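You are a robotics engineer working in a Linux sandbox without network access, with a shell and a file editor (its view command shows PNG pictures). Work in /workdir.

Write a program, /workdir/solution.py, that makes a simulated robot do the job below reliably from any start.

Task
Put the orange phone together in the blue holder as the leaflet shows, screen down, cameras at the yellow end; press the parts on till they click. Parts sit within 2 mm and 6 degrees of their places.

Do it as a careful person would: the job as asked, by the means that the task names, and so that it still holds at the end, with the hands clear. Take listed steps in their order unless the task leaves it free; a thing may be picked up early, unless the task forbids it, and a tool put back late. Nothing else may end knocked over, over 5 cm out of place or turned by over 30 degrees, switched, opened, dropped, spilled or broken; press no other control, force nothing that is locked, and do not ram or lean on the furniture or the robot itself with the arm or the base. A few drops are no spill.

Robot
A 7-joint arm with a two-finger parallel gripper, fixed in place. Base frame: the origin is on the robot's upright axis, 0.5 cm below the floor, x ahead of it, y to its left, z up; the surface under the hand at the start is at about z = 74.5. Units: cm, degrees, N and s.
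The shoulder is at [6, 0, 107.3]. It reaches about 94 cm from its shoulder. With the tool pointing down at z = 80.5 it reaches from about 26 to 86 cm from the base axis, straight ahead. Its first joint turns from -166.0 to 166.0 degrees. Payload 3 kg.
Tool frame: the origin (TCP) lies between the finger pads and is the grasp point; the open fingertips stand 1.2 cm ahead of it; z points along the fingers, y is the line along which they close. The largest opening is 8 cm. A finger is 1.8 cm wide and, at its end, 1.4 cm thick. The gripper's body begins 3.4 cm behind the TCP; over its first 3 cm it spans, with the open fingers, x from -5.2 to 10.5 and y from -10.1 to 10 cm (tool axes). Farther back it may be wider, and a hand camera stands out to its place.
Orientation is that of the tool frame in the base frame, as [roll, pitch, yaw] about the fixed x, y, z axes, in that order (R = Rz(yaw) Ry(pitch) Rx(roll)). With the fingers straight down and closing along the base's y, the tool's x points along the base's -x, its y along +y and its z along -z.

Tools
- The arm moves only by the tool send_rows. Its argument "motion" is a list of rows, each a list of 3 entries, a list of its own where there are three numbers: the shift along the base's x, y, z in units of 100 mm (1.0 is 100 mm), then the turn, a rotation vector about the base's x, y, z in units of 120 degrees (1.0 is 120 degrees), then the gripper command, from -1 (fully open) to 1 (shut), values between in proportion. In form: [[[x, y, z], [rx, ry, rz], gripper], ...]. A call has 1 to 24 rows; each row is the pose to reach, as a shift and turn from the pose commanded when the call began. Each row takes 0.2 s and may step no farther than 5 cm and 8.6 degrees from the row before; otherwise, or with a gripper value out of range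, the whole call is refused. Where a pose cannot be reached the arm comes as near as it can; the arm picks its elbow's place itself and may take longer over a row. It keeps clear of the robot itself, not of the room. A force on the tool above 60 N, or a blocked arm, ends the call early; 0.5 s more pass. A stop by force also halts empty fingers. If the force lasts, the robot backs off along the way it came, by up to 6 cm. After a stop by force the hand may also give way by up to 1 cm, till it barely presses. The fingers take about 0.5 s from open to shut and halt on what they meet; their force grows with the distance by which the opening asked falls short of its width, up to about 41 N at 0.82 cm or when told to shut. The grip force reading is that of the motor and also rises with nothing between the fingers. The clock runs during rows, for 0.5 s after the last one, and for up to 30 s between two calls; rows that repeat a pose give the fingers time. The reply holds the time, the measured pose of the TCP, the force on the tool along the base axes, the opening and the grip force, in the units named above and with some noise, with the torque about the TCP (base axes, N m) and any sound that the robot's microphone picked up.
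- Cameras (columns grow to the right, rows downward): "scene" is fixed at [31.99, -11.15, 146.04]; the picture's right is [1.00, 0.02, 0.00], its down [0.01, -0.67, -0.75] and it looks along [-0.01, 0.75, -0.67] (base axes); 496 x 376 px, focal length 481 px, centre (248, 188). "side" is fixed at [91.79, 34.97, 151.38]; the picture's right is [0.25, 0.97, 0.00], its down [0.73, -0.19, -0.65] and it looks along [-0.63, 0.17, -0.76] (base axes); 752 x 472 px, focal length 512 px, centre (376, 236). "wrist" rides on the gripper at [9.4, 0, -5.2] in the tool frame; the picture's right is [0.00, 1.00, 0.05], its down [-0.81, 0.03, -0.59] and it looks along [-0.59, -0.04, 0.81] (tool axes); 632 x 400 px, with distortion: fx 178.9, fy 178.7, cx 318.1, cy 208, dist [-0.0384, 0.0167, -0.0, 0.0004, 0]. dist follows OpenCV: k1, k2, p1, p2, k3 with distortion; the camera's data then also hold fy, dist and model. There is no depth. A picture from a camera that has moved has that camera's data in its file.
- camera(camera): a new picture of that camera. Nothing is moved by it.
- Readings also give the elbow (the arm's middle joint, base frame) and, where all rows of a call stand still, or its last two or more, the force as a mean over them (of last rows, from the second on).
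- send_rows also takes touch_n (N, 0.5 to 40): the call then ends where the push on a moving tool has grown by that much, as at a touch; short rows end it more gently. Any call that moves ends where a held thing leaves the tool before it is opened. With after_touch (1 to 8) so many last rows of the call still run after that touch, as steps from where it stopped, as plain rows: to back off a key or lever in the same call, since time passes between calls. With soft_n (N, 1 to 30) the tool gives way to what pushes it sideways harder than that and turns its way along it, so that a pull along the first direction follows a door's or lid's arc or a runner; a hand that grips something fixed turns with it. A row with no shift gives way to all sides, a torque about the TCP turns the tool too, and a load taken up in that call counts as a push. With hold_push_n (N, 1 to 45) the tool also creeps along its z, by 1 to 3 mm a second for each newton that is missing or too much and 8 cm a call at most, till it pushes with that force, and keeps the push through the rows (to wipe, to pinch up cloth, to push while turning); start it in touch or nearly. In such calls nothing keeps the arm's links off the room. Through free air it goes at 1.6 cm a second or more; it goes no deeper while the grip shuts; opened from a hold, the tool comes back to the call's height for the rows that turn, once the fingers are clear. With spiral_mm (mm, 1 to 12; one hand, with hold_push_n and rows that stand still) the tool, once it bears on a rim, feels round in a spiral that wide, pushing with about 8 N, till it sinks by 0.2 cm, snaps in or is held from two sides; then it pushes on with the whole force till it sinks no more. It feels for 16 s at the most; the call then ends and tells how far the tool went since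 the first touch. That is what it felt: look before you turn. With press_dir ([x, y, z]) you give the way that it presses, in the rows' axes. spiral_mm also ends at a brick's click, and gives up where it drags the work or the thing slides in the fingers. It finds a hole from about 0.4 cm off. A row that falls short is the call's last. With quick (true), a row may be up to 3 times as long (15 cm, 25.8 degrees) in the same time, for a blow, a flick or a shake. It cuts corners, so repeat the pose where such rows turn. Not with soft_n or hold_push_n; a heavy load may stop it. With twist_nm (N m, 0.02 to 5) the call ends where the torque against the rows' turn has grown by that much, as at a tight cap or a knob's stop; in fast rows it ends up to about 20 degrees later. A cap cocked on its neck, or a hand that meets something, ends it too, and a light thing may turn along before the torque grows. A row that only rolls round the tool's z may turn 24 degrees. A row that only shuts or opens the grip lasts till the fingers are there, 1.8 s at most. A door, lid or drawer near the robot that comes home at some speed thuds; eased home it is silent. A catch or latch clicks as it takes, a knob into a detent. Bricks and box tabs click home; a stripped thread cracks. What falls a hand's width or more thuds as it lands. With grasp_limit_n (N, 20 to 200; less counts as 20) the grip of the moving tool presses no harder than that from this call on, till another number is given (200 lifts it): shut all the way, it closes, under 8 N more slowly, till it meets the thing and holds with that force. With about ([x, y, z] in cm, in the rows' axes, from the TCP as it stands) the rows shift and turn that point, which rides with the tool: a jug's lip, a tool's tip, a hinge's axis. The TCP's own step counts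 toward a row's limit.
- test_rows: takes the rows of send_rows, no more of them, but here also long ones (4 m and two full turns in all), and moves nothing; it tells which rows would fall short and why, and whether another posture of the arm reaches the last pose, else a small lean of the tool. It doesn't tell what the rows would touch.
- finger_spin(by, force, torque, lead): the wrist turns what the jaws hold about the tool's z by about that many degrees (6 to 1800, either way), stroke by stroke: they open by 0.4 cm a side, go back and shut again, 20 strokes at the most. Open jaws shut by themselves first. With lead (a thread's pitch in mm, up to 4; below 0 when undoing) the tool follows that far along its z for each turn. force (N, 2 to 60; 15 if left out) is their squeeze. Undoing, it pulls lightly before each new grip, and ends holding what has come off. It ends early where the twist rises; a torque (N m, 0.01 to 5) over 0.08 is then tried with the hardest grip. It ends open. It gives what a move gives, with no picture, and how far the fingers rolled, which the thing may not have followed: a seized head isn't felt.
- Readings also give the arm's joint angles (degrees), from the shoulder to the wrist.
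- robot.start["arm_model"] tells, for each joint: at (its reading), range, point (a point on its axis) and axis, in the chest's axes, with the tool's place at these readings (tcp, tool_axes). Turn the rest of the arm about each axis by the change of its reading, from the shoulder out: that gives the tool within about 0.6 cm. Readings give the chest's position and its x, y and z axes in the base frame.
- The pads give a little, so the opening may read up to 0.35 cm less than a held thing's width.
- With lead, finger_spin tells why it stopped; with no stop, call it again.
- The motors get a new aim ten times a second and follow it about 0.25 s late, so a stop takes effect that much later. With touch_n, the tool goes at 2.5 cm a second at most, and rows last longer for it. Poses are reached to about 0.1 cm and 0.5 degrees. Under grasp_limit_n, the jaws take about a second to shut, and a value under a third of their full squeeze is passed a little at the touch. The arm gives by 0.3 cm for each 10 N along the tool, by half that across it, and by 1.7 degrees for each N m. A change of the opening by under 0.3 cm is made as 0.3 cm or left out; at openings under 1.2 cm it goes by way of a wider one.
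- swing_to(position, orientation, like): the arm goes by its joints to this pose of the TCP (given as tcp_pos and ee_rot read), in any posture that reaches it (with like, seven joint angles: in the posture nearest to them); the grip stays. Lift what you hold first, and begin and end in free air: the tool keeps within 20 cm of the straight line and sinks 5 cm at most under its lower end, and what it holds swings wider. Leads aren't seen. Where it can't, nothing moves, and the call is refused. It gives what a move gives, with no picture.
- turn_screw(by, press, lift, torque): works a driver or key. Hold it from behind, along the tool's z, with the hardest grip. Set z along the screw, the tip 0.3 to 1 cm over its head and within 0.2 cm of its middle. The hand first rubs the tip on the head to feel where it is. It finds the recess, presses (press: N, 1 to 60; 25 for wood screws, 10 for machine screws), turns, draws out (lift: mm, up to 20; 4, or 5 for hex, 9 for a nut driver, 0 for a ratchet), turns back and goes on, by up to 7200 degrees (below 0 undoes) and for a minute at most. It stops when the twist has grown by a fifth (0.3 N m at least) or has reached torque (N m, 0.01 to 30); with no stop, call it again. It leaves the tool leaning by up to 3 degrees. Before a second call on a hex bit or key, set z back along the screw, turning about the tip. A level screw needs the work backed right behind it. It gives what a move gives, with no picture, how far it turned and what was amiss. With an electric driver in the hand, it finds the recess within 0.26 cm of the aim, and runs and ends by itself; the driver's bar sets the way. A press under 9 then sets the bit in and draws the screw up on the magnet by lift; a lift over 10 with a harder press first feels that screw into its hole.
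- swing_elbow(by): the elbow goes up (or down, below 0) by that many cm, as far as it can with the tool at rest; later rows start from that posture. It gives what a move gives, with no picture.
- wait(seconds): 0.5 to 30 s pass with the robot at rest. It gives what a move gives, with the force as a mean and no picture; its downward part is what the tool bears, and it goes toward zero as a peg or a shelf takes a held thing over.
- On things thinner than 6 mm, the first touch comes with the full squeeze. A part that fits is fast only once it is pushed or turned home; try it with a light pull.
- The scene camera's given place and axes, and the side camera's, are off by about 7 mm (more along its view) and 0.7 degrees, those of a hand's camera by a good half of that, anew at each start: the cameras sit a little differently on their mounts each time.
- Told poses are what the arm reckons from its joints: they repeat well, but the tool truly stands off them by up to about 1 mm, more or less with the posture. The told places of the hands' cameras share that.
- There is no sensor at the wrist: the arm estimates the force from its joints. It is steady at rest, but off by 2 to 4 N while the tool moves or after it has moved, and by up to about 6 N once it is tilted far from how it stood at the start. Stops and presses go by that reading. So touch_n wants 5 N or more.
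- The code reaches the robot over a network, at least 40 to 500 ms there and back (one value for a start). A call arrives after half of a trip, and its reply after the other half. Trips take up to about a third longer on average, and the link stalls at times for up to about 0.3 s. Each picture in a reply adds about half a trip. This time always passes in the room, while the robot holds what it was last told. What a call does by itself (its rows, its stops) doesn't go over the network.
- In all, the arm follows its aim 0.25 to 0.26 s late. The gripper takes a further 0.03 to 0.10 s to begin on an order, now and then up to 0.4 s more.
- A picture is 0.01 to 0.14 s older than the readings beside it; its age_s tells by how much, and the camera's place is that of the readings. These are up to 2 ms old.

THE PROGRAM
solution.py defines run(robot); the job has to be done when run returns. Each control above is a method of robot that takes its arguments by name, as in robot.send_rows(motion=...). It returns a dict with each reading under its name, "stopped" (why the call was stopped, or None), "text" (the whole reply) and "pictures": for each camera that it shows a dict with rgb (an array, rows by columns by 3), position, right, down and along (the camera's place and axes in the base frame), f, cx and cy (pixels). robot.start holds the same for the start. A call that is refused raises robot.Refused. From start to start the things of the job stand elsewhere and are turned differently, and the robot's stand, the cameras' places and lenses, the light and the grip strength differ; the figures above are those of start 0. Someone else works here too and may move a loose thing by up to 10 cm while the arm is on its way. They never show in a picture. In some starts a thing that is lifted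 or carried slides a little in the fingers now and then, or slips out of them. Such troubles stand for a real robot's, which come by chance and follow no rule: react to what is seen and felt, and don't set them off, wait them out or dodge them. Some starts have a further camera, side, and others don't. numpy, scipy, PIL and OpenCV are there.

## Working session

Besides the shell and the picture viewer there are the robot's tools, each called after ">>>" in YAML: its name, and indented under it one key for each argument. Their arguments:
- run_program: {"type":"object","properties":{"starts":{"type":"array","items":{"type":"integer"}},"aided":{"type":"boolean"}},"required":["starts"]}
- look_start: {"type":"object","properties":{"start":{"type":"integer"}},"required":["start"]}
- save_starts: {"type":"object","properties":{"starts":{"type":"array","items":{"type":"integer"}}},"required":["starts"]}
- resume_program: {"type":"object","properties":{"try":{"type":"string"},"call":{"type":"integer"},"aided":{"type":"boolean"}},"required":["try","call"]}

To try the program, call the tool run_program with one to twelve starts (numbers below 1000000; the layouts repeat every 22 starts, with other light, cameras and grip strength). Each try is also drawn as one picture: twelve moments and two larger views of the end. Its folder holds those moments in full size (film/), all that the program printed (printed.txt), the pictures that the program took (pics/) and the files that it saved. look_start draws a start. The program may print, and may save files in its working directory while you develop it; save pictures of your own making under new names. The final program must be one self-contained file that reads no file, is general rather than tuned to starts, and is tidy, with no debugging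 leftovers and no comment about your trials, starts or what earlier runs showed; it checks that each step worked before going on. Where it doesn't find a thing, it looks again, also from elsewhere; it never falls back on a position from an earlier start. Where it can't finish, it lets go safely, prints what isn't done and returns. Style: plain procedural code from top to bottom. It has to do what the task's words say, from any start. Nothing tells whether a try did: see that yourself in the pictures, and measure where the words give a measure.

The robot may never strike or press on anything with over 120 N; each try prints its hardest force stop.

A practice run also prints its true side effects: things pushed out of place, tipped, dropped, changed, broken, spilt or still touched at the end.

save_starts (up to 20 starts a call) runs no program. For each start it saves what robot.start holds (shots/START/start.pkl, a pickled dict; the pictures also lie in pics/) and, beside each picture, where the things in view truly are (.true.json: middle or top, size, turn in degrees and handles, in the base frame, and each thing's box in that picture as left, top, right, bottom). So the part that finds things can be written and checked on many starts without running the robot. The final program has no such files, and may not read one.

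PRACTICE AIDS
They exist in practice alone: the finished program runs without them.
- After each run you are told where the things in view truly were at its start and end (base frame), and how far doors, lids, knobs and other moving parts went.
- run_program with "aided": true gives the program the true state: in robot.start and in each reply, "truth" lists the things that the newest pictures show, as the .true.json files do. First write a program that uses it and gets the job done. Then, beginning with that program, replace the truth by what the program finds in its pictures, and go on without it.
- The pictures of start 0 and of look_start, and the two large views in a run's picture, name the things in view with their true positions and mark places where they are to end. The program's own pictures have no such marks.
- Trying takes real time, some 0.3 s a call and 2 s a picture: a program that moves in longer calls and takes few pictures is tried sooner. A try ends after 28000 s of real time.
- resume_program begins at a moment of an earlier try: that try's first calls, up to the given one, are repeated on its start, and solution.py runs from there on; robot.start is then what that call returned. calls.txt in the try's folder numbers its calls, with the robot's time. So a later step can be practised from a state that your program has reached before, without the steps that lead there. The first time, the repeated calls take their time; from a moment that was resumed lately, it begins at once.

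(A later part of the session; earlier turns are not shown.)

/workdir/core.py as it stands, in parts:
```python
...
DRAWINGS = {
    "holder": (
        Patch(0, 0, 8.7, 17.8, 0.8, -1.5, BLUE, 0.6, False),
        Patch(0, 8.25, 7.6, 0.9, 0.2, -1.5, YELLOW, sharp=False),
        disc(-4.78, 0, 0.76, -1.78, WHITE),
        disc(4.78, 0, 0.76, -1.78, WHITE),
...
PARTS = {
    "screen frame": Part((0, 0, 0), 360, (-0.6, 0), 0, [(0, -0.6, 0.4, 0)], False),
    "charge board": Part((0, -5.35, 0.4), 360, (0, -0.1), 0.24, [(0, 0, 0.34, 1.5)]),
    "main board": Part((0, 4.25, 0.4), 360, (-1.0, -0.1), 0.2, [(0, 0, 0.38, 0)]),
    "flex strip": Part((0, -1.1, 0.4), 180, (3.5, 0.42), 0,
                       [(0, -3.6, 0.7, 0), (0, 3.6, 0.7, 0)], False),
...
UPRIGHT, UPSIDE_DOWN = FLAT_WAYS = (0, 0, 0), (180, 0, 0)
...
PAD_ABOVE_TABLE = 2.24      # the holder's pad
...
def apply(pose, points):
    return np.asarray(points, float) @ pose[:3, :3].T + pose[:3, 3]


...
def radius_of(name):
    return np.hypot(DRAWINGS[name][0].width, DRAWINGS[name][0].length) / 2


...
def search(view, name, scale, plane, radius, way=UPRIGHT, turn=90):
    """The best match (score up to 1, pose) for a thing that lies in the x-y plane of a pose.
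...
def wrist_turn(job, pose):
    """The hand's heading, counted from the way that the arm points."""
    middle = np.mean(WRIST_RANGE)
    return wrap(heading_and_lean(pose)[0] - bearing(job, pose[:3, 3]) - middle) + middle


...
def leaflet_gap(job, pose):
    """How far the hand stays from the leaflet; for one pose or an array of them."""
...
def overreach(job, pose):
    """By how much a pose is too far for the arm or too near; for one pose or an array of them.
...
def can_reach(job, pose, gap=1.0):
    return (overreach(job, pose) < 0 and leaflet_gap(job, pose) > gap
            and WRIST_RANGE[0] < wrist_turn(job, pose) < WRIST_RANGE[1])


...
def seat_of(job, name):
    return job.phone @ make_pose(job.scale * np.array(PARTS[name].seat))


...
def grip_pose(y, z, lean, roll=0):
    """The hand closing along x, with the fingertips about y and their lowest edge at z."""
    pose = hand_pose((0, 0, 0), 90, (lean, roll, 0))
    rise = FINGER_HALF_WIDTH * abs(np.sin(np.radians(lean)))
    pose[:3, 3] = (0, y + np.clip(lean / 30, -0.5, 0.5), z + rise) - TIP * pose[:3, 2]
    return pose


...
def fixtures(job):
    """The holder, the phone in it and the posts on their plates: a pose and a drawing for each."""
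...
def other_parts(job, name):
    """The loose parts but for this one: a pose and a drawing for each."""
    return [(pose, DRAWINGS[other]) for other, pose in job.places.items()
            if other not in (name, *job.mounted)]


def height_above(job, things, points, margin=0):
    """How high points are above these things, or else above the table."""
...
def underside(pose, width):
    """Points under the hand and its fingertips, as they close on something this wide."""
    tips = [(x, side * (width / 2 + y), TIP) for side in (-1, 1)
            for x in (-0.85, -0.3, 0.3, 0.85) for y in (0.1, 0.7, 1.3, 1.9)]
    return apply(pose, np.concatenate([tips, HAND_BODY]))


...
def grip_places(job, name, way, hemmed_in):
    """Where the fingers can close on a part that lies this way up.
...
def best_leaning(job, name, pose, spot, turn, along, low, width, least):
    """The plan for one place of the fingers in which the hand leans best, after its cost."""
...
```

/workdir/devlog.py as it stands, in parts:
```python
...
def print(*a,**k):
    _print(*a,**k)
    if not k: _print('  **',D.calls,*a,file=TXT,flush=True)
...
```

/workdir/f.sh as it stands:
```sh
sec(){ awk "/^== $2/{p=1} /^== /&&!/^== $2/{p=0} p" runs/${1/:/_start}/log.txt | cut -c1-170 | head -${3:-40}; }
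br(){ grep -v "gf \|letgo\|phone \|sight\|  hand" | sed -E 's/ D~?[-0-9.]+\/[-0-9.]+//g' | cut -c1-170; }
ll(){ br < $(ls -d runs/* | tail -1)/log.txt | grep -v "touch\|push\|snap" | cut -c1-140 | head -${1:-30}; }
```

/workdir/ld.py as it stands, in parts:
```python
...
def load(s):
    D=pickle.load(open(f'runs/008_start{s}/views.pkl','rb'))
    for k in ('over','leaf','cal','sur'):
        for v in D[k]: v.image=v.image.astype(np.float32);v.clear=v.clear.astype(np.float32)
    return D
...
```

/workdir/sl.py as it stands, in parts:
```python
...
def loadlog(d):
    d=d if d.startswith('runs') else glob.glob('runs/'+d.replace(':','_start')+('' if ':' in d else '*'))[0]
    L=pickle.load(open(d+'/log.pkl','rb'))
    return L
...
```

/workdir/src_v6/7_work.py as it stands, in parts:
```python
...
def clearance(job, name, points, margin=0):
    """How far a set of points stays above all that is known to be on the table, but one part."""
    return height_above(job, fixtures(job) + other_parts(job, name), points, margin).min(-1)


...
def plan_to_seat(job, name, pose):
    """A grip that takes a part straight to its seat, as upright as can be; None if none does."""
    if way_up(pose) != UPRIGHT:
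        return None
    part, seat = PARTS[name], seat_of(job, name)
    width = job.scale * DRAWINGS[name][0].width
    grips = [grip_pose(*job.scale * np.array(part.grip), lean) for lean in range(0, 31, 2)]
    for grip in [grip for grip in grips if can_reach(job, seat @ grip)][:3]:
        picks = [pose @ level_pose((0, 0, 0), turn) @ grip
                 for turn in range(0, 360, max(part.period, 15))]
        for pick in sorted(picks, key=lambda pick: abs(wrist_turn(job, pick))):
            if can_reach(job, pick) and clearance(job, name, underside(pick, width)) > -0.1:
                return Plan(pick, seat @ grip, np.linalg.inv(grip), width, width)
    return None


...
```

```bash
cd /workdir && . ./f.sh; sec 081:4026 "main board" 30 | br | cut -c1-150;  for p in flex earp memory heat large small louds; do sec 081:4026 $p 30 | br | grep "loc " | cut -c1-150; done; sec 081:4026 "vibration" 100 | grep -v "gf \|letgo\|phone \|  hand" | cut -c1-190
```

```text
== main board call 231 t 554.2 q3 25.7
  loc 47  U1.21/0.85 U~1.23/0.86 (53.75 58.08 76.02) 125.8 tilt 0   T[53.8, 58.1] 125/0 z[76.0, 76.4]
  SHOVE 250 (53.75 58.08 76.02) 125.8 -> (55.72 59.62 76.02) 125.8  1/-1:19.2 2/-2:-5.1 2/-2:-24.0 -1/-0:-19.4 -0/-0:-17.2 2/-4:-17.1 -1/-1:19.7
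  loc 49  U1.37/0.98 U~1.37/0.98 (55.33 59.21 76.06) 124.8 tilt 0   T[55.3, 59.2] 125/0 z[76.0, 76.4]
  SHOVE 268 (55.33 59.21 76.06) 124.8 -> (51.02 64.73 76.06) 124.8  0/-2:18.8 2/-0:-5.0 1/-2:-22.4 -0/-2:-18.9 1/-1:-17.1 1/-1:-16.6 3/-2:-16.7 -1/-1:
  loc 51  U1.34/0.97 U~1.34/0.97 (50.49 63.72 76.05) 135.4 tilt 0   T[50.5, 63.7] 135/0 z[76.0, 76.4]
  SHOVE 285 (50.49 63.72 76.05) 135.4 -> (48.95 65.69 76.05) 135.4  1/-2:19.0 3/-1:-4.5 3/-2:-23.0 0/-1:-19.2 1/-2:-17.3 2/-0:-18.0 -1/-0:19.7
  loc 53  U1.29/0.93 U~1.29/0.93 (49.24 65.29 76.05) 138.6 tilt 0   T[49.2, 65.2] 139/0 z[76.0, 76.4]
  SHOVE 303 (49.24 65.29 76.05) 138.6 -> (45.03 59.70 76.05) 138.6  1/-0:20.7 1/-1:-3.2 2/-0:-22.5 2/-1:-18.4 1/-1:-15.1 4/2:-14.5 5/2:-14.6 -0/-0:19.
  loc 55  U0.56/0.49 U~1.20/0.86 (45.06 60.47 75.84) 141.6 tilt 17   T[45.0, 60.5] 142/16 z[75.1, 77.0]
  take 320 off 0.0 0.6 0.1 open 5.62/5.73 lean 17 wrist 175
  seat main board: 1.24/0.76 -0.1 0.1 0.8 -0.1 T -0.7 -0.7 0.0 0
  touch 337 0.9 lean 0
    ! 339 ['heard: snap'] (38.81 69.67 78.84) -126.5
  push 341  9/1:0.5 14/1:-0.7 20/-1:-0.6 2/-0:0.2
  loc 59  U0.52/0.58 y0.02/-0.01 U~1.28/0.93 (47.50 53.50 75.96) -48.9 tilt 0   T[47.4, 53.4] -49/0 z[76.0, 76.8]
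  loc 60  U1.23/0.94 y0.17/0.16 (47.46 53.48 76.03) -48.7 tilt 0   T[47.4, 53.4] -49/0 z[76.0, 76.8]
  loc 62  U1.18/0.91 y0.00/0.03 (35.52 65.16 77.17) -36.9 tilt 0 miss 0.6 0.5 -1.3 -0.4  T[35.5, 65.1] -37/0 z[77.2, 78.0]
  loc 64  U0.44/0.45 x0.20/0.17 y0.23/0.18 U~0.64/0.60 (58.98 49.07 76.26) -36.6 tilt 28   T[54.8, 53.6] -52/0 z[76.0, 76.5]
  loc 65  U0.46/0.41 x0.37/0.34 y0.28/0.23 U~0.63/0.42 (59.27 49.21 76.66) -24.5 tilt 89   T[54.8, 53.6] -52/0 z[76.0, 76.5]
  loc 67  U1.65/1.12 x0.51/0.48 y0.53/0.48 (54.80 53.63 76.07) -51.5 tilt 0   T[54.8, 53.6] -52/0 z[76.0, 76.5]
  loc 71  U0.89/0.61 x0.43/0.40 y0.21/0.16 U~1.52/0.99 (46.94 45.89 76.03) -55.2 tilt 0   T[46.9, 45.9] 125/0 z[76.0, 76.5]
  loc 72  U1.38/0.85 x0.27/0.24 y0.14/0.10 U~1.10/0.80 (46.93 45.88 76.03) -56.3 tilt 0   T[46.9, 45.9] 125/0 z[76.0, 76.5]
  loc 76  U0.18/0.07 x-0.09/-0.12 y-0.04/-0.14 U~1.00/0.89 (61.82 45.17 76.15) -33.9 tilt 11   T[61.8, 45.2] 148/0 z[76.0, 76.4]
  loc 77  U0.97/0.86 x0.38/0.35 y0.27/0.18 (61.85 45.17 75.99) -31.5 tilt 0   T[61.8, 45.2] 148/0 z[76.0, 76.4]
  loc 81  U0.09/0.25 x0.04/0.01 y0.09/0.07 U~0.24/0.31 (53.73 37.55 76.24) -22.5 tilt 157   T[54.5, 45.3] -61/0 z[76.0, 76.7]
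  loc 83  U1.18/0.87 x0.34/0.26 y0.37/0.29 (54.56 45.34 76.04) 28.5 tilt 0   T[54.5, 45.3] -61/0 z[76.0, 76.7]
  loc 87  U0.28/0.25 x0.24/0.36 y0.28/0.34 U~0.30/0.28 (55.61 43.01 77.36) 70.2 tilt 18   T[50.8, 49.2] 124/0 z[76.0, 76.7]
  loc 89  U1.38/0.97 x0.43/0.37 y0.45/0.39 (50.82 49.19 76.00) 36.4 tilt 0   T[50.8, 49.2] 124/0 z[76.0, 76.7]
  loc 94  U0.32/0.26 x0.24/0.21 y0.58/0.54 U~0.09/0.18 (61.76 44.62 75.35) 39.6 tilt 90   T[59.0, 49.0] -44/0 z[76.0, 76.6]
  loc 95  U0.42/0.30 x0.37/0.24 y0.49/0.34 U~0.41/0.31 (62.33 45.33 75.35) -138.8 tilt 90   T[59.0, 49.0] -44/0 z[76.0, 76.6]
  loc 97  U0.31/0.24 x0.34/0.25 y0.46/0.32 U~0.53/0.38 (61.70 44.95 75.25) -41.7 tilt 49   T[59.0, 49.0] -44/0 z[76.0, 76.6]
  loc 99  U1.60/1.06 x0.30/0.27 y0.31/0.26 (59.02 48.98 76.05) -43.1 tilt 0   T[59.0, 49.0] -44/0 z[76.0, 76.6]
== vibration motor call 714 t 1522.6 q3 7.2
  loc 103  U0.38/0.37 D0.00/-0.02 x0.09/0.26 y0.12/0.24 U~0.49/0.47 D~0.61/0.74 (53.75 37.63 76.54) -2.5 tilt 170   T[57.9, 41.5] -49/0 z[76.0, 76.5]
  loc 104  U0.45/0.42 D0.57/0.69 x0.36/0.34 y0.26/0.23 U~0.50/0.46 D~0.66/0.78 (53.76 37.71 76.24) -0.4 tilt 180   T[57.9, 41.5] -49/0 z[76.0, 76.5]
  take 736 off -0.4 -0.3 -0.3 open 1.30/1.27 lean 27 wrist 51
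  loc 106  U0.85/0.78 D0.19/0.32 x0.09/0.21 y-0.19/-0.06 U~0.84/0.78 D~0.49/0.47 (30.93 48.97 74.50) -0.0 tilt 0   T[57.9, 41.5] -49/0 z[76.0, 76.5]
  take 763 off -0.4 0.2 0.4 open 1.31/1.27 lean 0 wrist -3
  seat vibration motor: 0.73/0.55 13.5 21.3 -6.1 -0.4 T 337.0 -8.7 0.0 0
  touch 782 -0.1 lean 0
  push 790  12/-1:-0.2 20/-1:-0.4 27/-0:-0.5 35/-0:-0.6 43/-1:-0.8 46/0:-0.9 49/-1:-0.9 3/1:0.1
  ** 791 vibration motor: it did not click
  loc 110  U0.65/0.53 D0.18/0.15 x0.60/0.58 y0.58/0.57 U~0.63/0.51 D~0.18/0.15 (33.71 63.21 76.93) 0.0 tilt 0 miss 13.5 21.3 -6.3 -0.3  T[57.9, 41.5] -49/0 z[76.0, 76.5]
  loc 111  U0.50/0.48 D0.17/0.15 x0.30/0.27 y0.27/0.24 U~0.35/0.35 D~0.47/0.45 (33.83 63.33 76.95) -0.0 tilt 0 miss 13.7 22.9 -6.0 -0.3  T[57.9, 41.5] -49/0 z[76.0, 76.5]
  loc 112  U0.62/0.51 D0.18/0.16 x0.31/0.29 y0.31/0.29 U~0.59/0.48 D~0.20/0.17 (33.70 63.17 76.90) 0.0 tilt 0 miss 13.7 20.9 -6.6 -0.3  T[57.9, 41.5] -49/0 z[76.0, 76.5]
  sight 113 0.36 (31.9 68.4) 0.51 (34.6 54.9) 0.59 (24.8 68.8) 0.60 (24.7 68.4)
  loc 114  U-0.17/-0.02 D0.08/0.06 x0.33/0.31 y0.32/0.29 U~-0.06/0.00 D~-0.05/-0.07 (25.55 68.38 75.91) 165.4 tilt 90   T[57.9, 41.5] -49/0 z[76.0, 76.5]
  sight 115 0.34 (39.6 62.7) 0.50 (34.7 54.9) 0.49 (24.9 68.8) 0.51 (24.7 68.4)
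  loc 116  U0.39/0.44 D0.50/0.47 x0.54/0.51 y0.53/0.50 U~0.44/0.40 D~0.50/0.48 (33.50 61.18 79.16) 142.2 tilt 90 miss 23.9 3.7 16.0 -0.1  T[57.9, 41.5] -49/0 z[76.0, 76.5
  loc 117  U0.63/0.52 D0.20/0.18 x-0.07/-0.10 y-0.08/-0.10 U~0.49/0.45 D~0.20/0.17 (33.69 63.18 76.85) -0.0 tilt 0 miss 13.5 20.9 -7.1 -0.3  T[57.9, 41.5] -49/0 z[76.0, 7
  loc 118  U0.61/0.49 D0.47/0.45 x0.39/0.36 y0.37/0.35 U~0.55/0.44 D~0.19/0.16 (33.70 63.14 76.95) 0.0 tilt 0 miss 13.8 20.6 -6.1 -0.3  T[57.9, 41.5] -49/0 z[76.0, 76.5]
  sight 119 0.49 (14.5 72.6) 0.42 (14.2 74.0) 0.51 (25.5 69.1) 0.51 (25.3 68.7)
  loc 120  U0.49/0.44 D-0.15/-0.17 x0.61/0.56 y0.62/0.57 U~0.54/0.43 D~0.20/0.18 (37.94 67.64 78.40) -128.5 tilt 90   T[57.9, 41.5] -49/0 z[76.0, 76.5]
  loc 121  U0.63/0.51 D-0.09/-0.11 x0.64/0.61 y0.64/0.62 U~0.49/0.39 D~-0.25/-0.27 (37.84 67.39 78.38) 51.2 tilt 90   T[57.9, 41.5] -49/0 z[76.0, 76.5]
  take 847 off -0.2 0.3 1.1 open 0.00/1.27 lean 17 wrist 167
  ** 851 vibration motor: it is not in the fingers
  loc 123  U0.63/0.51 D-0.05/-0.07 x0.49/0.47 y0.46/0.47 U~0.62/0.52 D~0.25/0.22 (37.22 68.69 79.02) -0.0 tilt 0   T[57.9, 41.5] -49/0 z[76.0, 76.5]
  loc 124  U0.62/0.51 D-0.17/-0.20 x0.23/0.20 y0.24/0.21 U~0.59/0.49 D~0.38/0.36 (37.21 69.18 79.14) -0.0 tilt 0   T[57.9, 41.5] -49/0 z[76.0, 76.5]
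  loc 125  U0.52/0.45 D0.24/0.21 x0.43/0.40 y0.43/0.40 U~0.59/0.43 D~-0.19/-0.22 (39.17 69.60 77.16) -10.5 tilt 64   T[57.9, 41.5] -49/0 z[76.0, 76.5]
  sight 126 0.31 (39.8 62.9) 0.36 (28.0 65.4) 0.52 (45.9 60.0) 0.50 (45.6 59.7)
  loc 127  U0.57/0.46 D0.30/0.27 x0.62/0.55 y0.59/0.56 U~0.60/0.46 D~-0.22/-0.25 (37.88 67.69 78.36) -40.1 tilt 90   T[57.9, 41.5] -49/0 z[76.0, 76.5]
  loc 128  U0.66/0.53 D-0.09/-0.11 x0.60/0.56 y0.54/0.55 U~0.58/0.44 D~0.01/-0.01 (37.19 68.72 78.95) 0.0 tilt 0   T[57.9, 41.5] -49/0 z[76.0, 76.5]
  loc 129  U0.64/0.52 D0.29/0.27 x0.53/0.47 y0.53/0.48 U~0.55/0.48 D~0.32/0.29 (37.11 69.03 79.23) 0.0 tilt 0   T[57.9, 41.5] -49/0 z[76.0, 76.5]
  sight 130 0.28 (32.3 68.8) 0.34 (32.5 81.9) 0.71 (44.5 62.4) 0.73 (44.5 62.4)
  loc 131  U-0.05/0.07 D0.12/0.25 x0.38/0.35 y0.39/0.36 U~0.19/0.23 D~0.22/0.35 (45.37 60.50 75.54) 41.6 tilt 90   T[57.9, 41.5] -49/0 z[76.0, 76.5]
  sight 132 0.33 (39.6 62.7) 0.50 (34.7 54.9) 0.51 (23.6 69.2) 0.51 (23.5 68.8)
  loc 133  U0.65/0.51 D-0.09/-0.12 x0.49/0.46 y0.46/0.48 U~0.64/0.50 D~-0.01/-0.03 (37.46 69.04 79.02) 0.0 tilt 0   T[57.9, 41.5] -49/0 z[76.0, 76.5]
  loc 134  U0.58/0.48 D0.28/0.25 x0.31/0.29 y0.31/0.29 U~0.64/0.51 D~0.22/0.20 (37.00 70.91 77.14) 11.1 tilt 19   T[57.9, 41.5] -49/0 z[76.0, 76.5]
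  loc 135  U0.62/0.50 D0.08/0.05 x0.38/0.35 y0.38/0.35 U~0.64/0.49 D~0.30/0.28 (37.13 69.17 79.04) 7.6 tilt 31   T[57.9, 41.5] -49/0 z[76.0, 76.5]
  sight 136 0.30 (40.4 62.8) 0.51 (47.5 65.5) 0.45 (47.9 55.5) 0.45 (47.9 55.5)
  loc 137  U0.42/0.45 D0.48/0.46 x0.55/0.52 y0.55/0.52 U~0.39/0.36 D~0.20/0.17 (33.00 61.75 77.91) 140.6 tilt 90 miss 16.8 5.5 3.5 0.3  T[57.9, 41.5] -49/0 z[76.0, 76.5]
  loc 138  U0.50/0.47 D0.20/0.18 x0.31/0.29 y0.31/0.28 U~0.41/0.36 D~0.20/0.17 (33.73 63.13 77.44) 0.0 tilt 0 miss 14.4 20.9 -1.2 -0.3  T[57.9, 41.5] -49/0 z[76.0, 76.5]
  loc 139  U0.69/0.55 D0.10/0.08 x0.62/0.54 y0.63/0.55 U~0.82/0.61 D~0.49/0.46 (37.54 68.13 76.79) -1.0 tilt 24   T[57.9, 41.5] -49/0 z[76.0, 76.5]
  loc 140  U0.64/0.52 D-0.10/-0.13 x0.42/0.32 y0.41/0.31 U~0.42/0.41 D~-0.17/-0.19 (38.57 69.89 77.16) -0.0 tilt 0   T[57.9, 41.5] -49/0 z[76.0, 76.5]
  sight 141 0.34 (45.3 61.1) 0.50 (35.2 54.6) 0.52 (45.2 60.6) 0.50 (44.7 60.0)
  loc 142  U-0.05/0.06 D0.15/0.12 x0.33/0.30 y0.35/0.32 U~0.21/0.24 D~0.25/0.37 (45.98 59.63 75.89) 42.4 tilt 90   T[57.9, 41.5] -49/0 z[76.0, 76.5]
  sight 143 0.25 (31.7 69.2) 0.37 (32.1 82.2) 0.51 (31.1 69.1) 0.51 (30.8 68.7)
  loc 144  U0.70/0.48 D0.28/0.26 x0.05/0.08 y0.08/0.11 U~0.72/0.50 D~-0.06/-0.08 (32.12 69.17 74.50) 1.7 tilt 0   T[57.9, 41.5] -49/0 z[76.0, 76.5]
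  loc 145  U0.64/0.42 D-0.02/-0.05 x0.26/0.15 y0.24/0.13 U~0.69/0.45 D~0.28/0.25 (32.03 69.14 74.67) 2.7 tilt 11   T[57.9, 41.5] -49/0 z[76.0, 76.5]
  loc 146  U0.67/0.47 D0.18/0.16 x0.37/0.35 y0.35/0.33 U~0.11/0.17 D~0.10/0.07 (32.11 69.15 74.50) -0.0 tilt 0   T[57.9, 41.5] -49/0 z[76.0, 76.5]
  sight 147 0.54 (14.2 72.6) 0.41 (14.1 74.1) 0.52 (25.4 69.1) 0.52 (25.3 68.7)
  loc 148  U0.17/0.21 D0.24/0.37 x0.28/0.26 y0.27/0.24 U~0.13/0.18 D~0.22/0.35 (44.98 67.47 76.04) -127.4 tilt 90   T[57.9, 41.5] -49/0 z[76.0, 76.5]
  sight 149 0.19 (33.9 54.2) 0.52 (34.4 54.5) 0.43 (33.9 55.5) 0.43 (33.9 55.5)
  loc 150  U-0.17/0.00 D0.12/0.09 x0.29/0.26 y0.29/0.27 U~-0.20/-0.06 D~-0.21/-0.23 (26.00 69.24 75.62) 75.5 tilt 90   T[57.9, 41.5] -49/0 z[76.0, 76.5]
  sight 151 0.46 (45.3 51.5) 0.53 (34.9 54.1) 0.56 (39.6 52.8) 0.58 (39.2 52.5)
  loc 152  U-0.10/-0.01 D0.17/0.14 x0.28/0.26 y0.29/0.26 U~0.16/0.21 D~0.20/0.32 (40.15 53.83 75.14) 41.5 tilt 90   T[57.9, 41.5] -49/0 z[76.0, 76.5]
  sight 153 0.29 (26.1 69.3) 0.19 (14.6 68.4) 0.47 (22.2 69.2) 0.46 (21.8 69.3)
  loc 154  U0.12/0.14 D0.24/0.36 x0.30/0.27 y0.31/0.28 U~0.09/0.08 D~0.16/0.14 (35.29 55.43 75.14) 131.0 tilt 90   T[57.9, 41.5] -49/0 z[76.0, 76.5]
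  sight 155 0.22 (51.0 49.6) 0.27 (59.0 49.4) 0.59 (49.3 54.3) 0.58 (49.3 54.3)
  loc 156  U-0.24/-0.02 D0.03/0.16 x0.20/0.26 y0.20/0.26 U~0.24/0.26 D~0.18/0.15 (49.49 55.49 75.14) 11.9 tilt 46   T[57.9, 41.5] -49/0 z[76.0, 76.5]
  sight 157 0.81 (58.5 41.4) 0.66 (50.9 40.6) 0.53 (60.9 44.9) 0.53 (60.5 44.6)
  loc 158  U1.58/1.13 D0.40/0.52 x0.24/0.11 y0.24/0.11 (57.95 41.49 76.01) -5.3 tilt 0   T[57.9, 41.5] -49/0 z[76.0, 76.5]
  take 990 off -0.1 0.5 -3.3 open 1.14/1.27 lean 0 wrist 46
  loc 160  U1.38/1.07 D0.74/0.86 x0.20/0.16 y0.13/0.11 (30.85 49.05 74.50) -6.1 tilt 0   T[30.8, 49.0] -81/0 z[74.5, 75.0]
  take 1015 off -0.4 0.4 0.4 open 1.13/1.27 lean 0 wrist 6
  wiggle (0.15,) -0.1
  wiggle (0.25,) -0.2
  wiggle (0.4,) -0.4
  seat vibration motor: 1.61/0.97 -0.9 -1.5 0.3 0.1 T -0.6 -1.6 0.0 0
  nudge 1042  0/2:15.7 1/1:5.1 0/1:5.2 0/2:3.9 1/3:5.6 5/0:0.8 -1/2:13.6
  seat vibration motor: 1.60/0.96 0.3 0.2 0.7 -0.4 T 0.1 1.2 0.0 0
  touch 1049 0.9 lean 0
    ! 1053 ['heard: snap'] (30.91 62.41 79.14) -127.1
  push 1055  10/1:0.5 18/2:0.2 26/2:-0.2 34/2:-0.9 42/-2:-1.0 1/2:0.5
  loc 164  U1.12/0.88 D0.41/0.25 y0.37/0.34 (35.52 65.22 77.25) -36.8 tilt 0 miss -0.0 -0.2 -0.5 0.2  T[35.5, 65.2] -37/0 z[77.2, 78.0]
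```

```bash
cd /workdir && grep -h "^leaflet" runs/081_start4026/log.txt; for d in runs/0[4-8]*_start*; do n=${d##*start}; if [ $((n%22)) = 0 ]; then echo $d $(grep -h "^leaflet" $d/log.txt 2>/dev/null); fi; done; grep -h "^leaflet" runs/08[01]*/log.txt | tr '\n' ';'; sed -n 257,425p src/7_work.py; cat t64.py
```

```text
leaflet (4.32 16.59 -2.17) -6.0
runs/040_start66 leaflet (3.62 16.51 -2.14) -5.6
runs/042_start66
runs/043_start66
runs/044_start66
runs/045_start66
runs/046_start66
runs/047_start66
runs/049_start66
runs/051_start1034 leaflet (2.16 15.55 -2.12) -7.4
runs/054_start2002 leaflet (0.30 16.86 -2.16) -5.5
runs/065_start3014 leaflet (0.46 16.39 -2.21) -5.1
runs/079_start4004 leaflet (3.09 15.99 -2.12) -6.4
runs/081_start4026 leaflet (4.32 16.59 -2.17) -6.0
leaflet (-12.17 11.31 -1.99) -7.3;leaflet (2.05 15.81 -2.27) 5.4;leaflet (-3.35 14.04 -2.11) 3.3;leaflet (11.22 12.21 -1.17) 4.1;leaflet (-0.46 17.09 -1.01) -4.1;leaflet (7.04 17.91 -1.29) -6.6;leaflet (-7.50 15.98 -0.92) 1.4;leaflet (0.34 15.42 -1.12) -8.6;leaflet (3.81 15.66 -0.91) -9.0;leaflet (9.10 11.50 -1.16) 3.1;leaflet (-4.38 12.03 -0.81) -15.8;leaflet (-3.76 11.50 -1.07) -4.9;leaflet (-6.54 14.08 -0.54) 11.7;leaflet (-9.63 10.37 -1.47) -2.4;leaflet (-7.71 11.72 -1.50) 2.1;leaflet (1.27 12.29 -1.56) -20.9;leaflet (5.52 11.45 -1.92) -6.6;leaflet (4.32 16.59 -2.17) -6.0;def clutter(views, points):
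    """How full of edges and of different colours the views are at a grid of points."""
    tones = [shades(sample(view.image, project(view, points))) for view in views]
    return sum(np.linalg.norm(edge_field(image), axis=0).mean() + np.linalg.norm(image.std((0, 1)))
               for image in tones)


def free_spot(job, radius):
    """The emptiest place on the table in front of the holder."""
    middle = apply(job.holder, (0, -13 - radius, -job.scale * PAD_ABOVE_TABLE))
    views = look_at(job, middle, yaw_of(job.holder) + 90, 14, 26)
    shifts = [job.holder[:3, :3] @ (x, y, 0) for x, y in product(range(-9, 10, 3), (0, -3, -6))]
    area = middle + square_grid(radius + 2, 0.2)
    costs = [clutter(views, area + by) + np.linalg.norm(by) / 1000
             + max(0, overreach(job, hand_pose(middle + by + (0, 0, TIP), 0)) + 1) / 10
             for by in shifts]
    return middle + shifts[np.argmin(costs)]


def grip_places(job, name, way, hemmed_in):
    """Where the fingers can close on a part that lies this way up.

    Each is a turn, a distance from its middle, a height, and its width before and in the grip.
    """
    part, (_, size) = PARTS[name], lying(name, way, job.scale)
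    y, z = job.scale * np.array(part.grip)
    if abs(y) > 2:
        return [(turn, along, z if way == UPRIGHT else 0.06, size[0], size[0])
                for turn in (0, 180) for along in (-y, y)]
    circular, askew = period_of(name, way) == 1, hemmed_in and max(size) < 4
    places = []
    for turn in range(0, 360, 15 if circular or askew else 90):
        width, length, _ = np.abs(level_pose((0, 0, 0), 0 if circular else turn)[:3, :3]) @ size
        off_centre = 0.4 if askew else np.clip(length / 2 - 1.2, 0, 0.3 * length)
        if width < FULL_OPENING - 1:
            places += [(turn, along, min(z, 0.06), width, min(size[:2]) if askew else width)
                       for along in {-off_centre, 0, off_centre}]
    return places


def best_leaning(job, name, pose, spot, turn, along, low, width, least):
    """The plan for one place of the fingers in which the hand leans best, after its cost."""
    way, ground = way_up(pose), ground_under(job, name, pose)
    side, (_, size) = level_pose((0, 0, 0), turn), lying(name, way, job.scale)
    yaws = [bearing(job, spot) - turn] if way != UPRIGHT else [
        yaw_of(job.holder) + yaw for yaw in (0, 45, -45, 90, -90, 135, 180)]
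    leans, rolls = np.transpose(list(product(range(-33, 34, 3), range(-21, 22, 3))))
    slopes = width / 2 * np.abs(np.sin(np.radians(rolls)))
    heights = np.minimum(low + slopes, max(low, size[2] / 5) - slopes)
    picks = [ground @ side @ grip_pose(along, *grip) for grip in zip(heights, leans, rolls)]
    room = clearance(job, name, np.array([underside(pick, width) for pick in picks]))
    costs = (np.abs(leans - ROLLING_LEAN * (way != UPRIGHT)) + np.abs(rolls) * (1 + width)
             + 300 * np.maximum(0, -0.05 - room))
    for index in np.argsort(costs):
        if room[index] < -0.5 * (1 + len(job.shoves)) or not can_reach(job, picks[index]):
            continue
        settled = side @ grip_pose(along, heights[index], leans[index])
        for place in [level_pose(spot, yaw) for yaw in yaws]:
            put, held = place @ settled, relative(ground @ settled, pose)
            if can_reach(job, put) and (way != UPRIGHT or plan_to_seat(job, name, place)):
                put = raised(put, max(0, -clearance(job, name, underside(put, width))))
                return costs[index], Plan(picks[index], put, held, width, least)
    return np.inf, None


def plan_to_table(job, name, pose):
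    """A grip that brings a part to a free spot, to be taken anew or to be rolled over there.

    If the fingers have met something beside it, they now go where the pictures show room.
    """
    blocked, place, upright = job.failed_grips, pose[:3, 3], way_up(pose) == UPRIGHT
    views = look_closely(job, place, bearing(job, place), radius_of(name)) if blocked else []
    spot, plans = free_spot(job, job.scale * radius_of(name)), []
    for turn, along, *rest in grip_places(job, name, way_up(pose), blocked):
        cost, plan = best_leaning(job, name, pose, spot, turn, along, *rest)
        if plan:
            cost += 6 * abs(np.sign(along) + (not upright))
            cost += 10 * (plan.width - plan.least) + 15 * (upright and turn % 180 != 0)
            cost += 100 * pose[:3, 2] @ direction(heading_and_lean(plan.pick)[0])     # top rolls up
            cost += 100 * sum(abs(pick[:3, 1] @ plan.pick[:3, 1]) > 0.95
                              and distance(pick, plan.pick) < 1.2 for pick in blocked)
            tips = np.vstack([square_grid(0.9, 0.1) + (0, side * (plan.width / 2 + 1.1), TIP)
                              for side in (-1, 1)])
            plans.append((cost + 300 * clutter(views, apply(plan.pick, tips)), plan))
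    return min(plans, key=first)[1] if plans else None


def footprint(job, name):
    """Points all over the underside and the top of the box round a part."""
    *sides, height = job.scale * size_of(name)
    steps = [np.linspace(-side / 2, side / 2, int(3 * side) + 2) for side in sides]
    return np.array(list(product(*steps, (0, height))))


def shoving_pose(job, point, heading):
    """The shut hand with its fingertips at a point, heading this way or the opposite one."""
    outward = bearing(job, point)
    for angle in range(0, 31, 5):
        pose = hand_pose((0, 0, 0), outward + wrap(heading - outward, 180),
                         outward_lean(job, point, angle))
        pose[:3, 3] = point - TIP * pose[:3, 2]
        pose = raised(pose, point[2] - underside(pose, SHUT)[:, 2].min())
        if can_reach(job, pose, gap=-0.3):
            return pose
    return None


def shoving_poses(job, ground, size, yaw):
    """The poses from which the hand can move a part toward a yaw: (cost, pose, whether on top).

    It pushes with the sides of both fingers or with the back of one, or drags the part by its top.
    """
    ahead, left, normal = direction(yaw), direction(yaw + 90), ground[:3, 2]
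    half = np.abs(ahead @ ground[:3, :2]) @ size[:2] / 2
    places = [(0.05 * abs(across), turn, across * left - (half + gap) * ahead, False)
              for turn, gap, most in ((0, 1.4, 1), (90, 1.9, 0.5))
              for across in np.arange(-most, most + 0.1, 0.5)]
    places += [(0.3 + 0.1 * along, turn, along * ahead, True)
               for turn in (0, 90) for along in (0, 0.5, 0.9)]
    for cost, turn, offset, on_top in places:
        offset[2] = ((size[2] if on_top else 0.1) - offset @ normal) / normal[2]
        pose = shoving_pose(job, ground[:3, 3] + offset, yaw + turn)
        if pose is not None:
            yield cost, pose, on_top


def tightness(job, name, pose):
    """How much room the best of the upright grips on a part would lack, also at the leaflet."""
    ground, places = ground_under(job, name, pose), grip_places(job, name, way_up(pose), True)
    picks = np.array([level_pose(ground[:3, 3], yaw_of(ground) + turn) @ grip_pose(y, z, 0)
                      for turn, y, z, _, _ in places])
    *_, widths, least = np.transpose(places)
    room = clearance(job, name, np.array(list(map(underside, picks, widths))), 0.4)
    return (np.maximum(0, -room) + np.maximum(0, 1 - leaflet_gap(job, picks)) / 4
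            + 0.3 * (widths - least)).min()


def obstruction(job, name, points, way):
    """How deep points get into other things as they are moved along a way."""
    return -clearance(job, name, points + np.linspace(0, way, 12)[:, None]).min(initial=0)


def plan_shove(job, name, pose):
    """How to slide a part to where a grip has room, away from where the fingers have failed.

    Gives the pose at which the hand starts, its way, and whether it goes on top of the part.
    """
    ground, (_, size) = ground_under(job, name, pose), lying(name, way_up(pose), job.scale)
    body = apply(raised(pose, 0.2), footprint(job, name))
    room = clearance(job, name, body[:, None], 0.1)
    body, options = body[room >= min(0, room.max())], []
    in_vain = [unit(way) for place, way in job.shoves if distance(place, pose) < 1]
    for yaw in yaw_of(job.holder) + np.arange(0, 360, 15):
        ahead, starts = direction(yaw), list(shoving_poses(job, ground, size, yaw))
        askew, downhill = abs(wrap(yaw - yaw_of(ground), 90)), ahead @ ground[:3, 2]
        for length in (2.5, 4.5, 7):
            way, end = length * ahead, make_pose((length - 1) * ahead) @ pose
            outcome = (0.02 * length + 0.002 * askew - 0.3 * downhill
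                       + 1.5 * tightness(job, name, end) + obstruction(job, name, body, way)
                       + sum(max(0, 6 - distance(end, place)) / 60 for place in job.failed_places)
                       + sum(ahead @ other > 0.9 for other in in_vain))
            options += [(outcome + cost + 2 * obstruction(job, name, underside(start, SHUT), way),
                         start, way, on_top) for cost, start, on_top in starts
                        if can_reach(job, make_pose(way) @ start, gap=-0.3)]
    if not options:
        raise Trouble("it is out of reach")
    return min(options, key=first)[1:]


from sl import *
import time
for a in sys.argv[1:]:
    r,i=a.rsplit(':',1);l=loadlog(r)[int(i)];n=l['name'];S=pickle.load(open('runs/'+r.replace(':','_start')+'/states.pkl','rb'))
    job=SimpleNamespace(**pickle.loads(S[n][1]));job.shoves=[];H=job.holder;job.failed_places=[l['pose']]*3
    print(a,n,relative(H,l['pose'])[:3,3].round(1),round(yaw_of(relative(H,l['pose']))),'room %.2f'%tightness(job,n,l['pose']))
    for k in range(3):
        t=time.time();s,w,top=plan_shove(job,n,l['pose']);job.shoves.append((l['pose'],w))
        print('  start',relative(H,s)[:3,3].round(1),'head %.0f lean %.0f'%(wrap(heading_and_lean(s)[0]-yaw_of(H)-90),tilt_of(s)),'top'*top,'way',(w@H[:3,:3]).round(1)[:2],'room %.2f'%tightness(job,n,make_pose(w-unit(w))@l['pose']),'%.1fs'%(time.time()-t))
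```

```bash
cd /workdir && cat > t72.py <<'E'
from sl import *
r,i=sys.argv[1].rsplit(':',1);l=loadlog(r)[int(i)];n=l['name'];S=pickle.load(open('runs/'+r.replace(':','_start')+'/states.pkl','rb'))
job=SimpleNamespace(**pickle.loads(S[n][1]));pose=l['pose'];part=PARTS[n];seat=seat_of(job,n);width=job.scale*DRAWINGS[n][0].width
print(pose[:3,3],job.posts[n][:3,3],job.table,job.scale)
for lean in range(0,31,2):
    g=grip_pose(*job.scale*np.array(part.grip),lean);p=pose@g;U=underside(p,width)
    h=height_above(job,fixtures(job)+other_parts(job,n),U)
    print(lean,can_reach(job,seat@g),'over %.2f gap %.1f wrist %.0f clear %.2f'%(overreach(job,p),leaflet_gap(job,p),wrist_turn(job,p),h.min()),apply(np.linalg.inv(p),U[h.argmin()]).round(1))
E
python t72.py 081:4026:47; for d in runs/0[6-8]*_start*; do n=$(awk '/^== main board/{p=1} /^== /&&!/^== main/{p=0} p' $d/log.txt 2>/dev/null| grep -c "  take"); [ "$n" -gt 1 ] && echo -n "$d L$((${d##*start}%22)) $n; "; done
```

```text
[53.7451784  58.08234334 76.02345178] [53.77647969 58.07592792 76.13667833] 74.5049891507522 1.0602727005570507
0 True over -2.95 gap 1.0 wrist 165 clear 0.95 [-0.9 -3.   1.2]
2 True over -2.31 gap 0.6 wrist 165 clear 0.95 [ 0.9 -3.   1.2]
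4 True over -1.65 gap 0.2 wrist 165 clear 0.95 [ 0.9 -3.   1.2]
6 True over -0.98 gap -0.1 wrist 165 clear 0.95 [ 0.9 -3.   1.2]
8 True over -0.29 gap -0.5 wrist 165 clear 0.95 [ 0.8 -3.   1.2]
10 True over 0.40 gap -0.8 wrist 165 clear 0.96 [ 0.9 -3.   1.2]
12 True over 1.11 gap -1.1 wrist 165 clear 0.96 [ 0.8 -3.   1.2]
14 True over 1.82 gap -1.4 wrist 165 clear 0.96 [ 0.9 -3.   1.2]
16 True over 2.58 gap -1.8 wrist 165 clear 0.96 [ 0.9 -3.   1.2]
18 True over 3.37 gap -2.1 wrist 165 clear 0.96 [ 0.9 -3.   1.2]
20 True over 4.17 gap -2.4 wrist 165 clear 0.96 [ 0.9 -3.   1.2]
22 True over 4.97 gap -2.7 wrist 165 clear 0.97 [ 0.9 -3.   1.2]
24 True over 5.77 gap -3.0 wrist 165 clear 0.97 [ 0.8 -3.   1.2]
26 True over 6.58 gap -3.3 wrist 165 clear 0.97 [ 0.9 -3.   1.2]
28 True over 7.39 gap -3.6 wrist 165 clear 0.97 [ 0.9 -3.   1.2]
30 True over 8.19 gap -3.9 wrist 165 clear 0.97 [ 0.9 -3.   1.2]
runs/060_start1021 L9 2; runs/060_start1026 L14 2; runs/060_start3001 L9 2; runs/060_start3003 L11 2; runs/060_start3004 L12 2; runs/065_start3007 L15 2; runs/065_start3008 L16 23; runs/065_start3009 L17 2; runs/065_start3010 L18 2; runs/065_start3012 L20 4; runs/065_start3013 L21 3; runs/065_start3014 L0 2; runs/068_start3008 L16 3; runs/072_start3006 L14 2; runs/073_start3011 L19 2; runs/075_start3015 L1 4; runs/075_start3016 L2 5; runs/075_start3017 L3 3; runs/075_start3020 L6 3; runs/075_start3021 L7 2; runs/075_start3022 L8 3; runs/075_start3023 L9 2; runs/079_start4004 L0 2; runs/080_start4015 L11 2; runs/080_start4016 L12 2; runs/081_start4019 L15 2; 
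```

```bash
cd /workdir && cat >> t72.py <<'E'
radius=job.scale*radius_of(n);middle = apply(job.holder, (0, -13 - radius, -job.scale * PAD_ABOVE_TABLE))
print(job.failed_grips, job.shoves)
for x,y in ((0,0),(-9,0),(9,0),(0,-6),(-9,-6),(9,-6)):
    spot=middle+job.holder[:3,:3]@(x,y,0)
    print(x,y,[(t,round(a,1),round(best_leaning(job,n,pose,spot,t,a,*rest)[0],1)) for t,a,*rest in grip_places(job,n,UPRIGHT,[])])
E
python t72.py 081:4026:47 | tail -7 | sed 's/np.float64//g'; sed -n 228,252p runs/081_start4026/calls.txt | tr '\n' ';'; . ./f.sh; sec 081:4026 "charge" 30 | cut -c1-150
```

```text
[] []
0 0 [(0, 0, inf), (0, (1.1), inf), (0, (-1.1), inf), (90, 0, inf), (90, (1.7), inf), (90, (-1.7), inf), (180, 0, inf), (180, (1.1), inf), (180, (-1.1), inf), (270, 0, inf), (270, (1.7), inf), (270, (-1.7), inf)]
-9 0 [(0, 0, inf), (0, (1.1), inf), (0, (-1.1), inf), (90, 0, inf), (90, (1.7), inf), (90, (-1.7), inf), (180, 0, inf), (180, (1.1), inf), (180, (-1.1), inf), (270, 0, inf), (270, (1.7), inf), (270, (-1.7), inf)]
9 0 [(0, 0, inf), (0, (1.1), inf), (0, (-1.1), inf), (90, 0, inf), (90, (1.7), inf), (90, (-1.7), inf), (180, 0, inf), (180, (1.1), inf), (180, (-1.1), inf), (270, 0, inf), (270, (1.7), inf), (270, (-1.7), inf)]
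0 -6 [(0, 0, inf), (0, (1.1), inf), (0, (-1.1), inf), (90, 0, inf), (90, (1.7), inf), (90, (-1.7), inf), (180, 0, inf), (180, (1.1), inf), (180, (-1.1), inf), (270, 0, inf), (270, (1.7), inf), (270, (-1.7), inf)]
-9 -6 [(0, 0, inf), (0, (1.1), inf), (0, (-1.1), inf), (90, 0, inf), (90, (1.7), inf), (90, (-1.7), inf), (180, 0, inf), (180, (1.1), inf), (180, (-1.1), inf), (270, 0, inf), (270, (1.7), inf), (270, (-1.7), inf)]
9 -6 [(0, 0, inf), (0, (1.1), inf), (0, (-1.1), inf), (90, 0, inf), (90, (1.7), inf), (90, (-1.7), inf), (180, 0, inf), (180, (1.1), inf), (180, (-1.1), inf), (270, 0, inf), (270, (1.7), inf), (270, (-1.7), inf)]
228 549.5 s send_rows;229 550.8 s send_rows;230 552.5 s send_rows;231 554.2 s send_rows;232 556.6 s send_rows;233 557.0 s camera;234 558.9 s send_rows;235 559.3 s camera;236 564.5 s send_rows;237 566.4 s send_rows;238 566.8 s camera;239 568.8 s send_rows;240 569.2 s camera;241 584.5 s send_rows;242 586.2 s send_rows;243 586.6 s camera;244 620.2 s send_rows;245 622.1 s send_rows;246 625.7 s send_rows;247 627.0 s send_rows;248 628.2 s send_rows;249 631.0 s send_rows;250 633.5 s send_rows;251 635.7 s send_rows;252 636.1 s camera;== charge board call 192 t 472.5 q3 28.0
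  phone 42 -0.1 0.2 -0.08 share 0.92
  loc 43  U1.06/0.88 D0.11/0.10 x0.35/0.29 U~1.06/0.88 D~0.10/0.09 (44.64 54.42 76.02) 122.6 tilt 0   T[44.6, 54.4] 123/0 z[76.0, 76.7]
  take 209 off 0.4 -0.5 -0.2 open 5.62/5.73 lean 0 wrist 158
  hand 44  | 0.53 y0.3 r0.9 | 0.61 y1.2 r-0.5 (32.79 61.54 78.41) -37.0  T[32.7, 61.5] -37/1 z[78.4, 79.1]
  letgo 216 0.1 0.2 2.5 [-2.4, -0.2, 1.7]
   gf [(5.64, 30.6), (5.75, 0.1), (6.84, 0.1), (6.84, 0.1)]
  phone 45 0.1 0.1 0.03 share 0.92
  seat charge board: 1.03/0.79 -0.1 0.2 0.6 1.1 T -0.3 0.3 0.0 0
  touch 227 1.1 lean 0
    ! 228 ['heard: snap'] (32.76 61.53 78.84) -127.0
  push 230  7/1:-0.2 17/-1:-0.3 0/0:0.8
```

```bash
cd /workdir && python - <<'E'
p='src/7_work.py';s=open(p).read()
a='''    width = job.scale * DRAWINGS[name][0].width
    grips = [grip_pose(*job.scale * np.array(part.grip), lean) for lean in range(0, 31, 2)]
'''
b='''    width, y, z = job.scale * np.array([DRAWINGS[name][0].width, *part.grip])
    grips, room = [grip_pose(y, z, lean) for lean in range(0, 31, 2)], min(z, 0) - 0.1
'''
assert a in s;s=s.replace(a,b)
a='clearance(job, name, underside(pick, width)) > -0.1:';b='clearance(job, name, underside(pick, width)) > room:'
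assert a in s;s=s.replace(a,b)
open(p,'w').write(s)
E
sh mk.sh; python t72.py 081:4026:47 | tail -2 | sed 's/np.float64//g'
cat > t73.py <<'E'
import re,glob,ast,numpy as np
n=0
for d in sorted(glob.glob('runs/0*')):
    try: T=open(d+'/log.txt').read()
    except: continue
    m=re.search(r'^survey (\{.*\})',T,re.M)
    if not m: continue
    try: S={k:np.array(re.findall(r'[-\d.]+',v),float) for k,v in ast.literal_eval(m[1]).items()}
    except: continue
    n+=1;seen=set();o=[]
    for sec in T.split('\n== ')[1:]:
        name=sec.split(' call')[0]
        if name in seen or name not in S or '  take' not in sec: continue
        seen.add(name)
        L=re.findall(r'  loc .*?\(([-\d.]+) ([-\d.]+) ([-\d.]+)\)',sec.split('  take')[0])
        if L:
            e=np.array(L[-1],float)-S[name][:3]
            if np.hypot(*e[:2])>1: o.append('%s %s'%(name[:8],e.round(1)))
    if o: print(d[5:],len(o),'of',len(seen),o[:3])
print(n)
E
python t73.py; grep -n "grip\b\|\.grip" src/*.py | grep -v '"""\|#' | head -20
```

```text
-9 -6 [(0, 0, (0.0)), (0, (1.1), (0.0)), (0, (-1.1), (3.0)), (90, 0, (0.0)), (90, (1.7), (0.0)), (90, (-1.7), (0.0)), (180, 0, (0.0)), (180, (1.1), (0.0)), (180, (-1.1), (0.0)), (270, 0, (0.0)), (270, (1.7), (0.0)), (270, (-1.7), (0.0))]
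9 -6 [(0, 0, (0.0)), (0, (1.1), (0.0)), (0, (-1.1), (3.0)), (90, 0, (0.0)), (90, (1.7), (0.0)), (90, (-1.7), (0.0)), (180, 0, (0.0)), (180, (1.1), (0.0)), (180, (-1.1), (0.0)), (270, 0, (0.0)), (270, (1.7), (0.0)), (270, (-1.7), (0.0))]
030_start30 3 of 16 ['large ca [ 13.6 -40.4   0.2]', 'loudspea [-4.9 -2.9  0.2]', 'fingerpr [ 8.5 -0.9  0.2]']
035_start48 1 of 16 ['fingerpr [ 1.3 -0.1  0. ]']
035_start58 1 of 16 ['large ca [-0.3 13.9 -0. ]']
051_start1010 1 of 16 ['flex str [-0.9 -0.8 -0.1]']
051_start1016 1 of 16 ['fingerpr [ 1.1 -0.2  0. ]']
051_start1021 2 of 14 ['screen f [-1.7 -1.8  0. ]', 'back she [ 0.6  1.2 -0.1]']
054_start1013 1 of 16 ['fingerpr [-4.2 -1.   0. ]']
054_start1037 2 of 7 ['heat spr [-13.4  -2.4  -0.8]', 'large ca [-15.4  -4.3  -0.2]']
060_start3002 1 of 16 ['loudspea [-0.5 -1.5 -0.5]']
065_start3007 6 of 16 ['main boa [-1.1  0.4 -0. ]', 'flex str [-2.2  1.2 -0.2]', 'earpiece [-1.1  0.4 -0.1]']
065_start3012 1 of 16 ['small ca [ 0.9  0.7 -0.3]']
075_start3017 4 of 16 ['large ca [-1.1 -0.7 -0. ]', 'loudspea [-1.  -0.9  0. ]', 'fingerpr [-1.  -0.5 -0.1]']
075_start3020 3 of 12 ['loudspea [-7.4 33.4  1.1]', 'vibratio [-30.1  16.7   0.1]', 'battery [-3.9 -0.8 -0. ]']
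075_start3022 1 of 16 ['lens cov [-20.2   5.4   0.2]']
081_start4013 11 of 16 ['main boa [-6.2 -6.1 -0.5]', 'flex str [-2.1 -3.3 -0.1]', 'earpiece [-2.3 -2.1  0. ]']
081_start4022 9 of 16 ['charge b [-1.3 -1.7 -0.1]', 'main boa [-1.9 -1.3 -0.1]', 'flex str [-1.5 -1.3  0. ]']
081_start4026 10 of 15 ['main boa [-8.7  2.4 -0.3]', 'flex str [-3.7  3.3 -0.1]', 'earpiece [-3.4  5.8 -0.1]']
121
src/2_parts.py:13:Part = namedtuple("Part", "seat period grip lift presses catch", defaults=(True,))
src/5_motion.py:91:    grip = 1 - 2 * min(job.opening / FULL_OPENING, 1)
src/5_motion.py:92:    rows = [[list(np.divide(shift, 10)), list(np.divide(turn, 120)), grip] for shift, turn in steps]
src/7_work.py:246:    width, y, z = job.scale * np.array([DRAWINGS[name][0].width, *part.grip])
src/7_work.py:248:    for grip in [grip for grip in grips if can_reach(job, seat @ grip)][:3]:
src/7_work.py:249:        picks = [pose @ level_pose((0, 0, 0), turn) @ grip
src/7_work.py:253:                return Plan(pick, seat @ grip, np.linalg.inv(grip), width, width)
src/7_work.py:279:    Each is a turn, a distance from its middle, a height, and its width before and in the grip.
src/7_work.py:282:    y, z = job.scale * np.array(part.grip)
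src/7_work.py:306:    picks = [ground @ side @ grip_pose(along, *grip) for grip in zip(heights, leans, rolls)]
```

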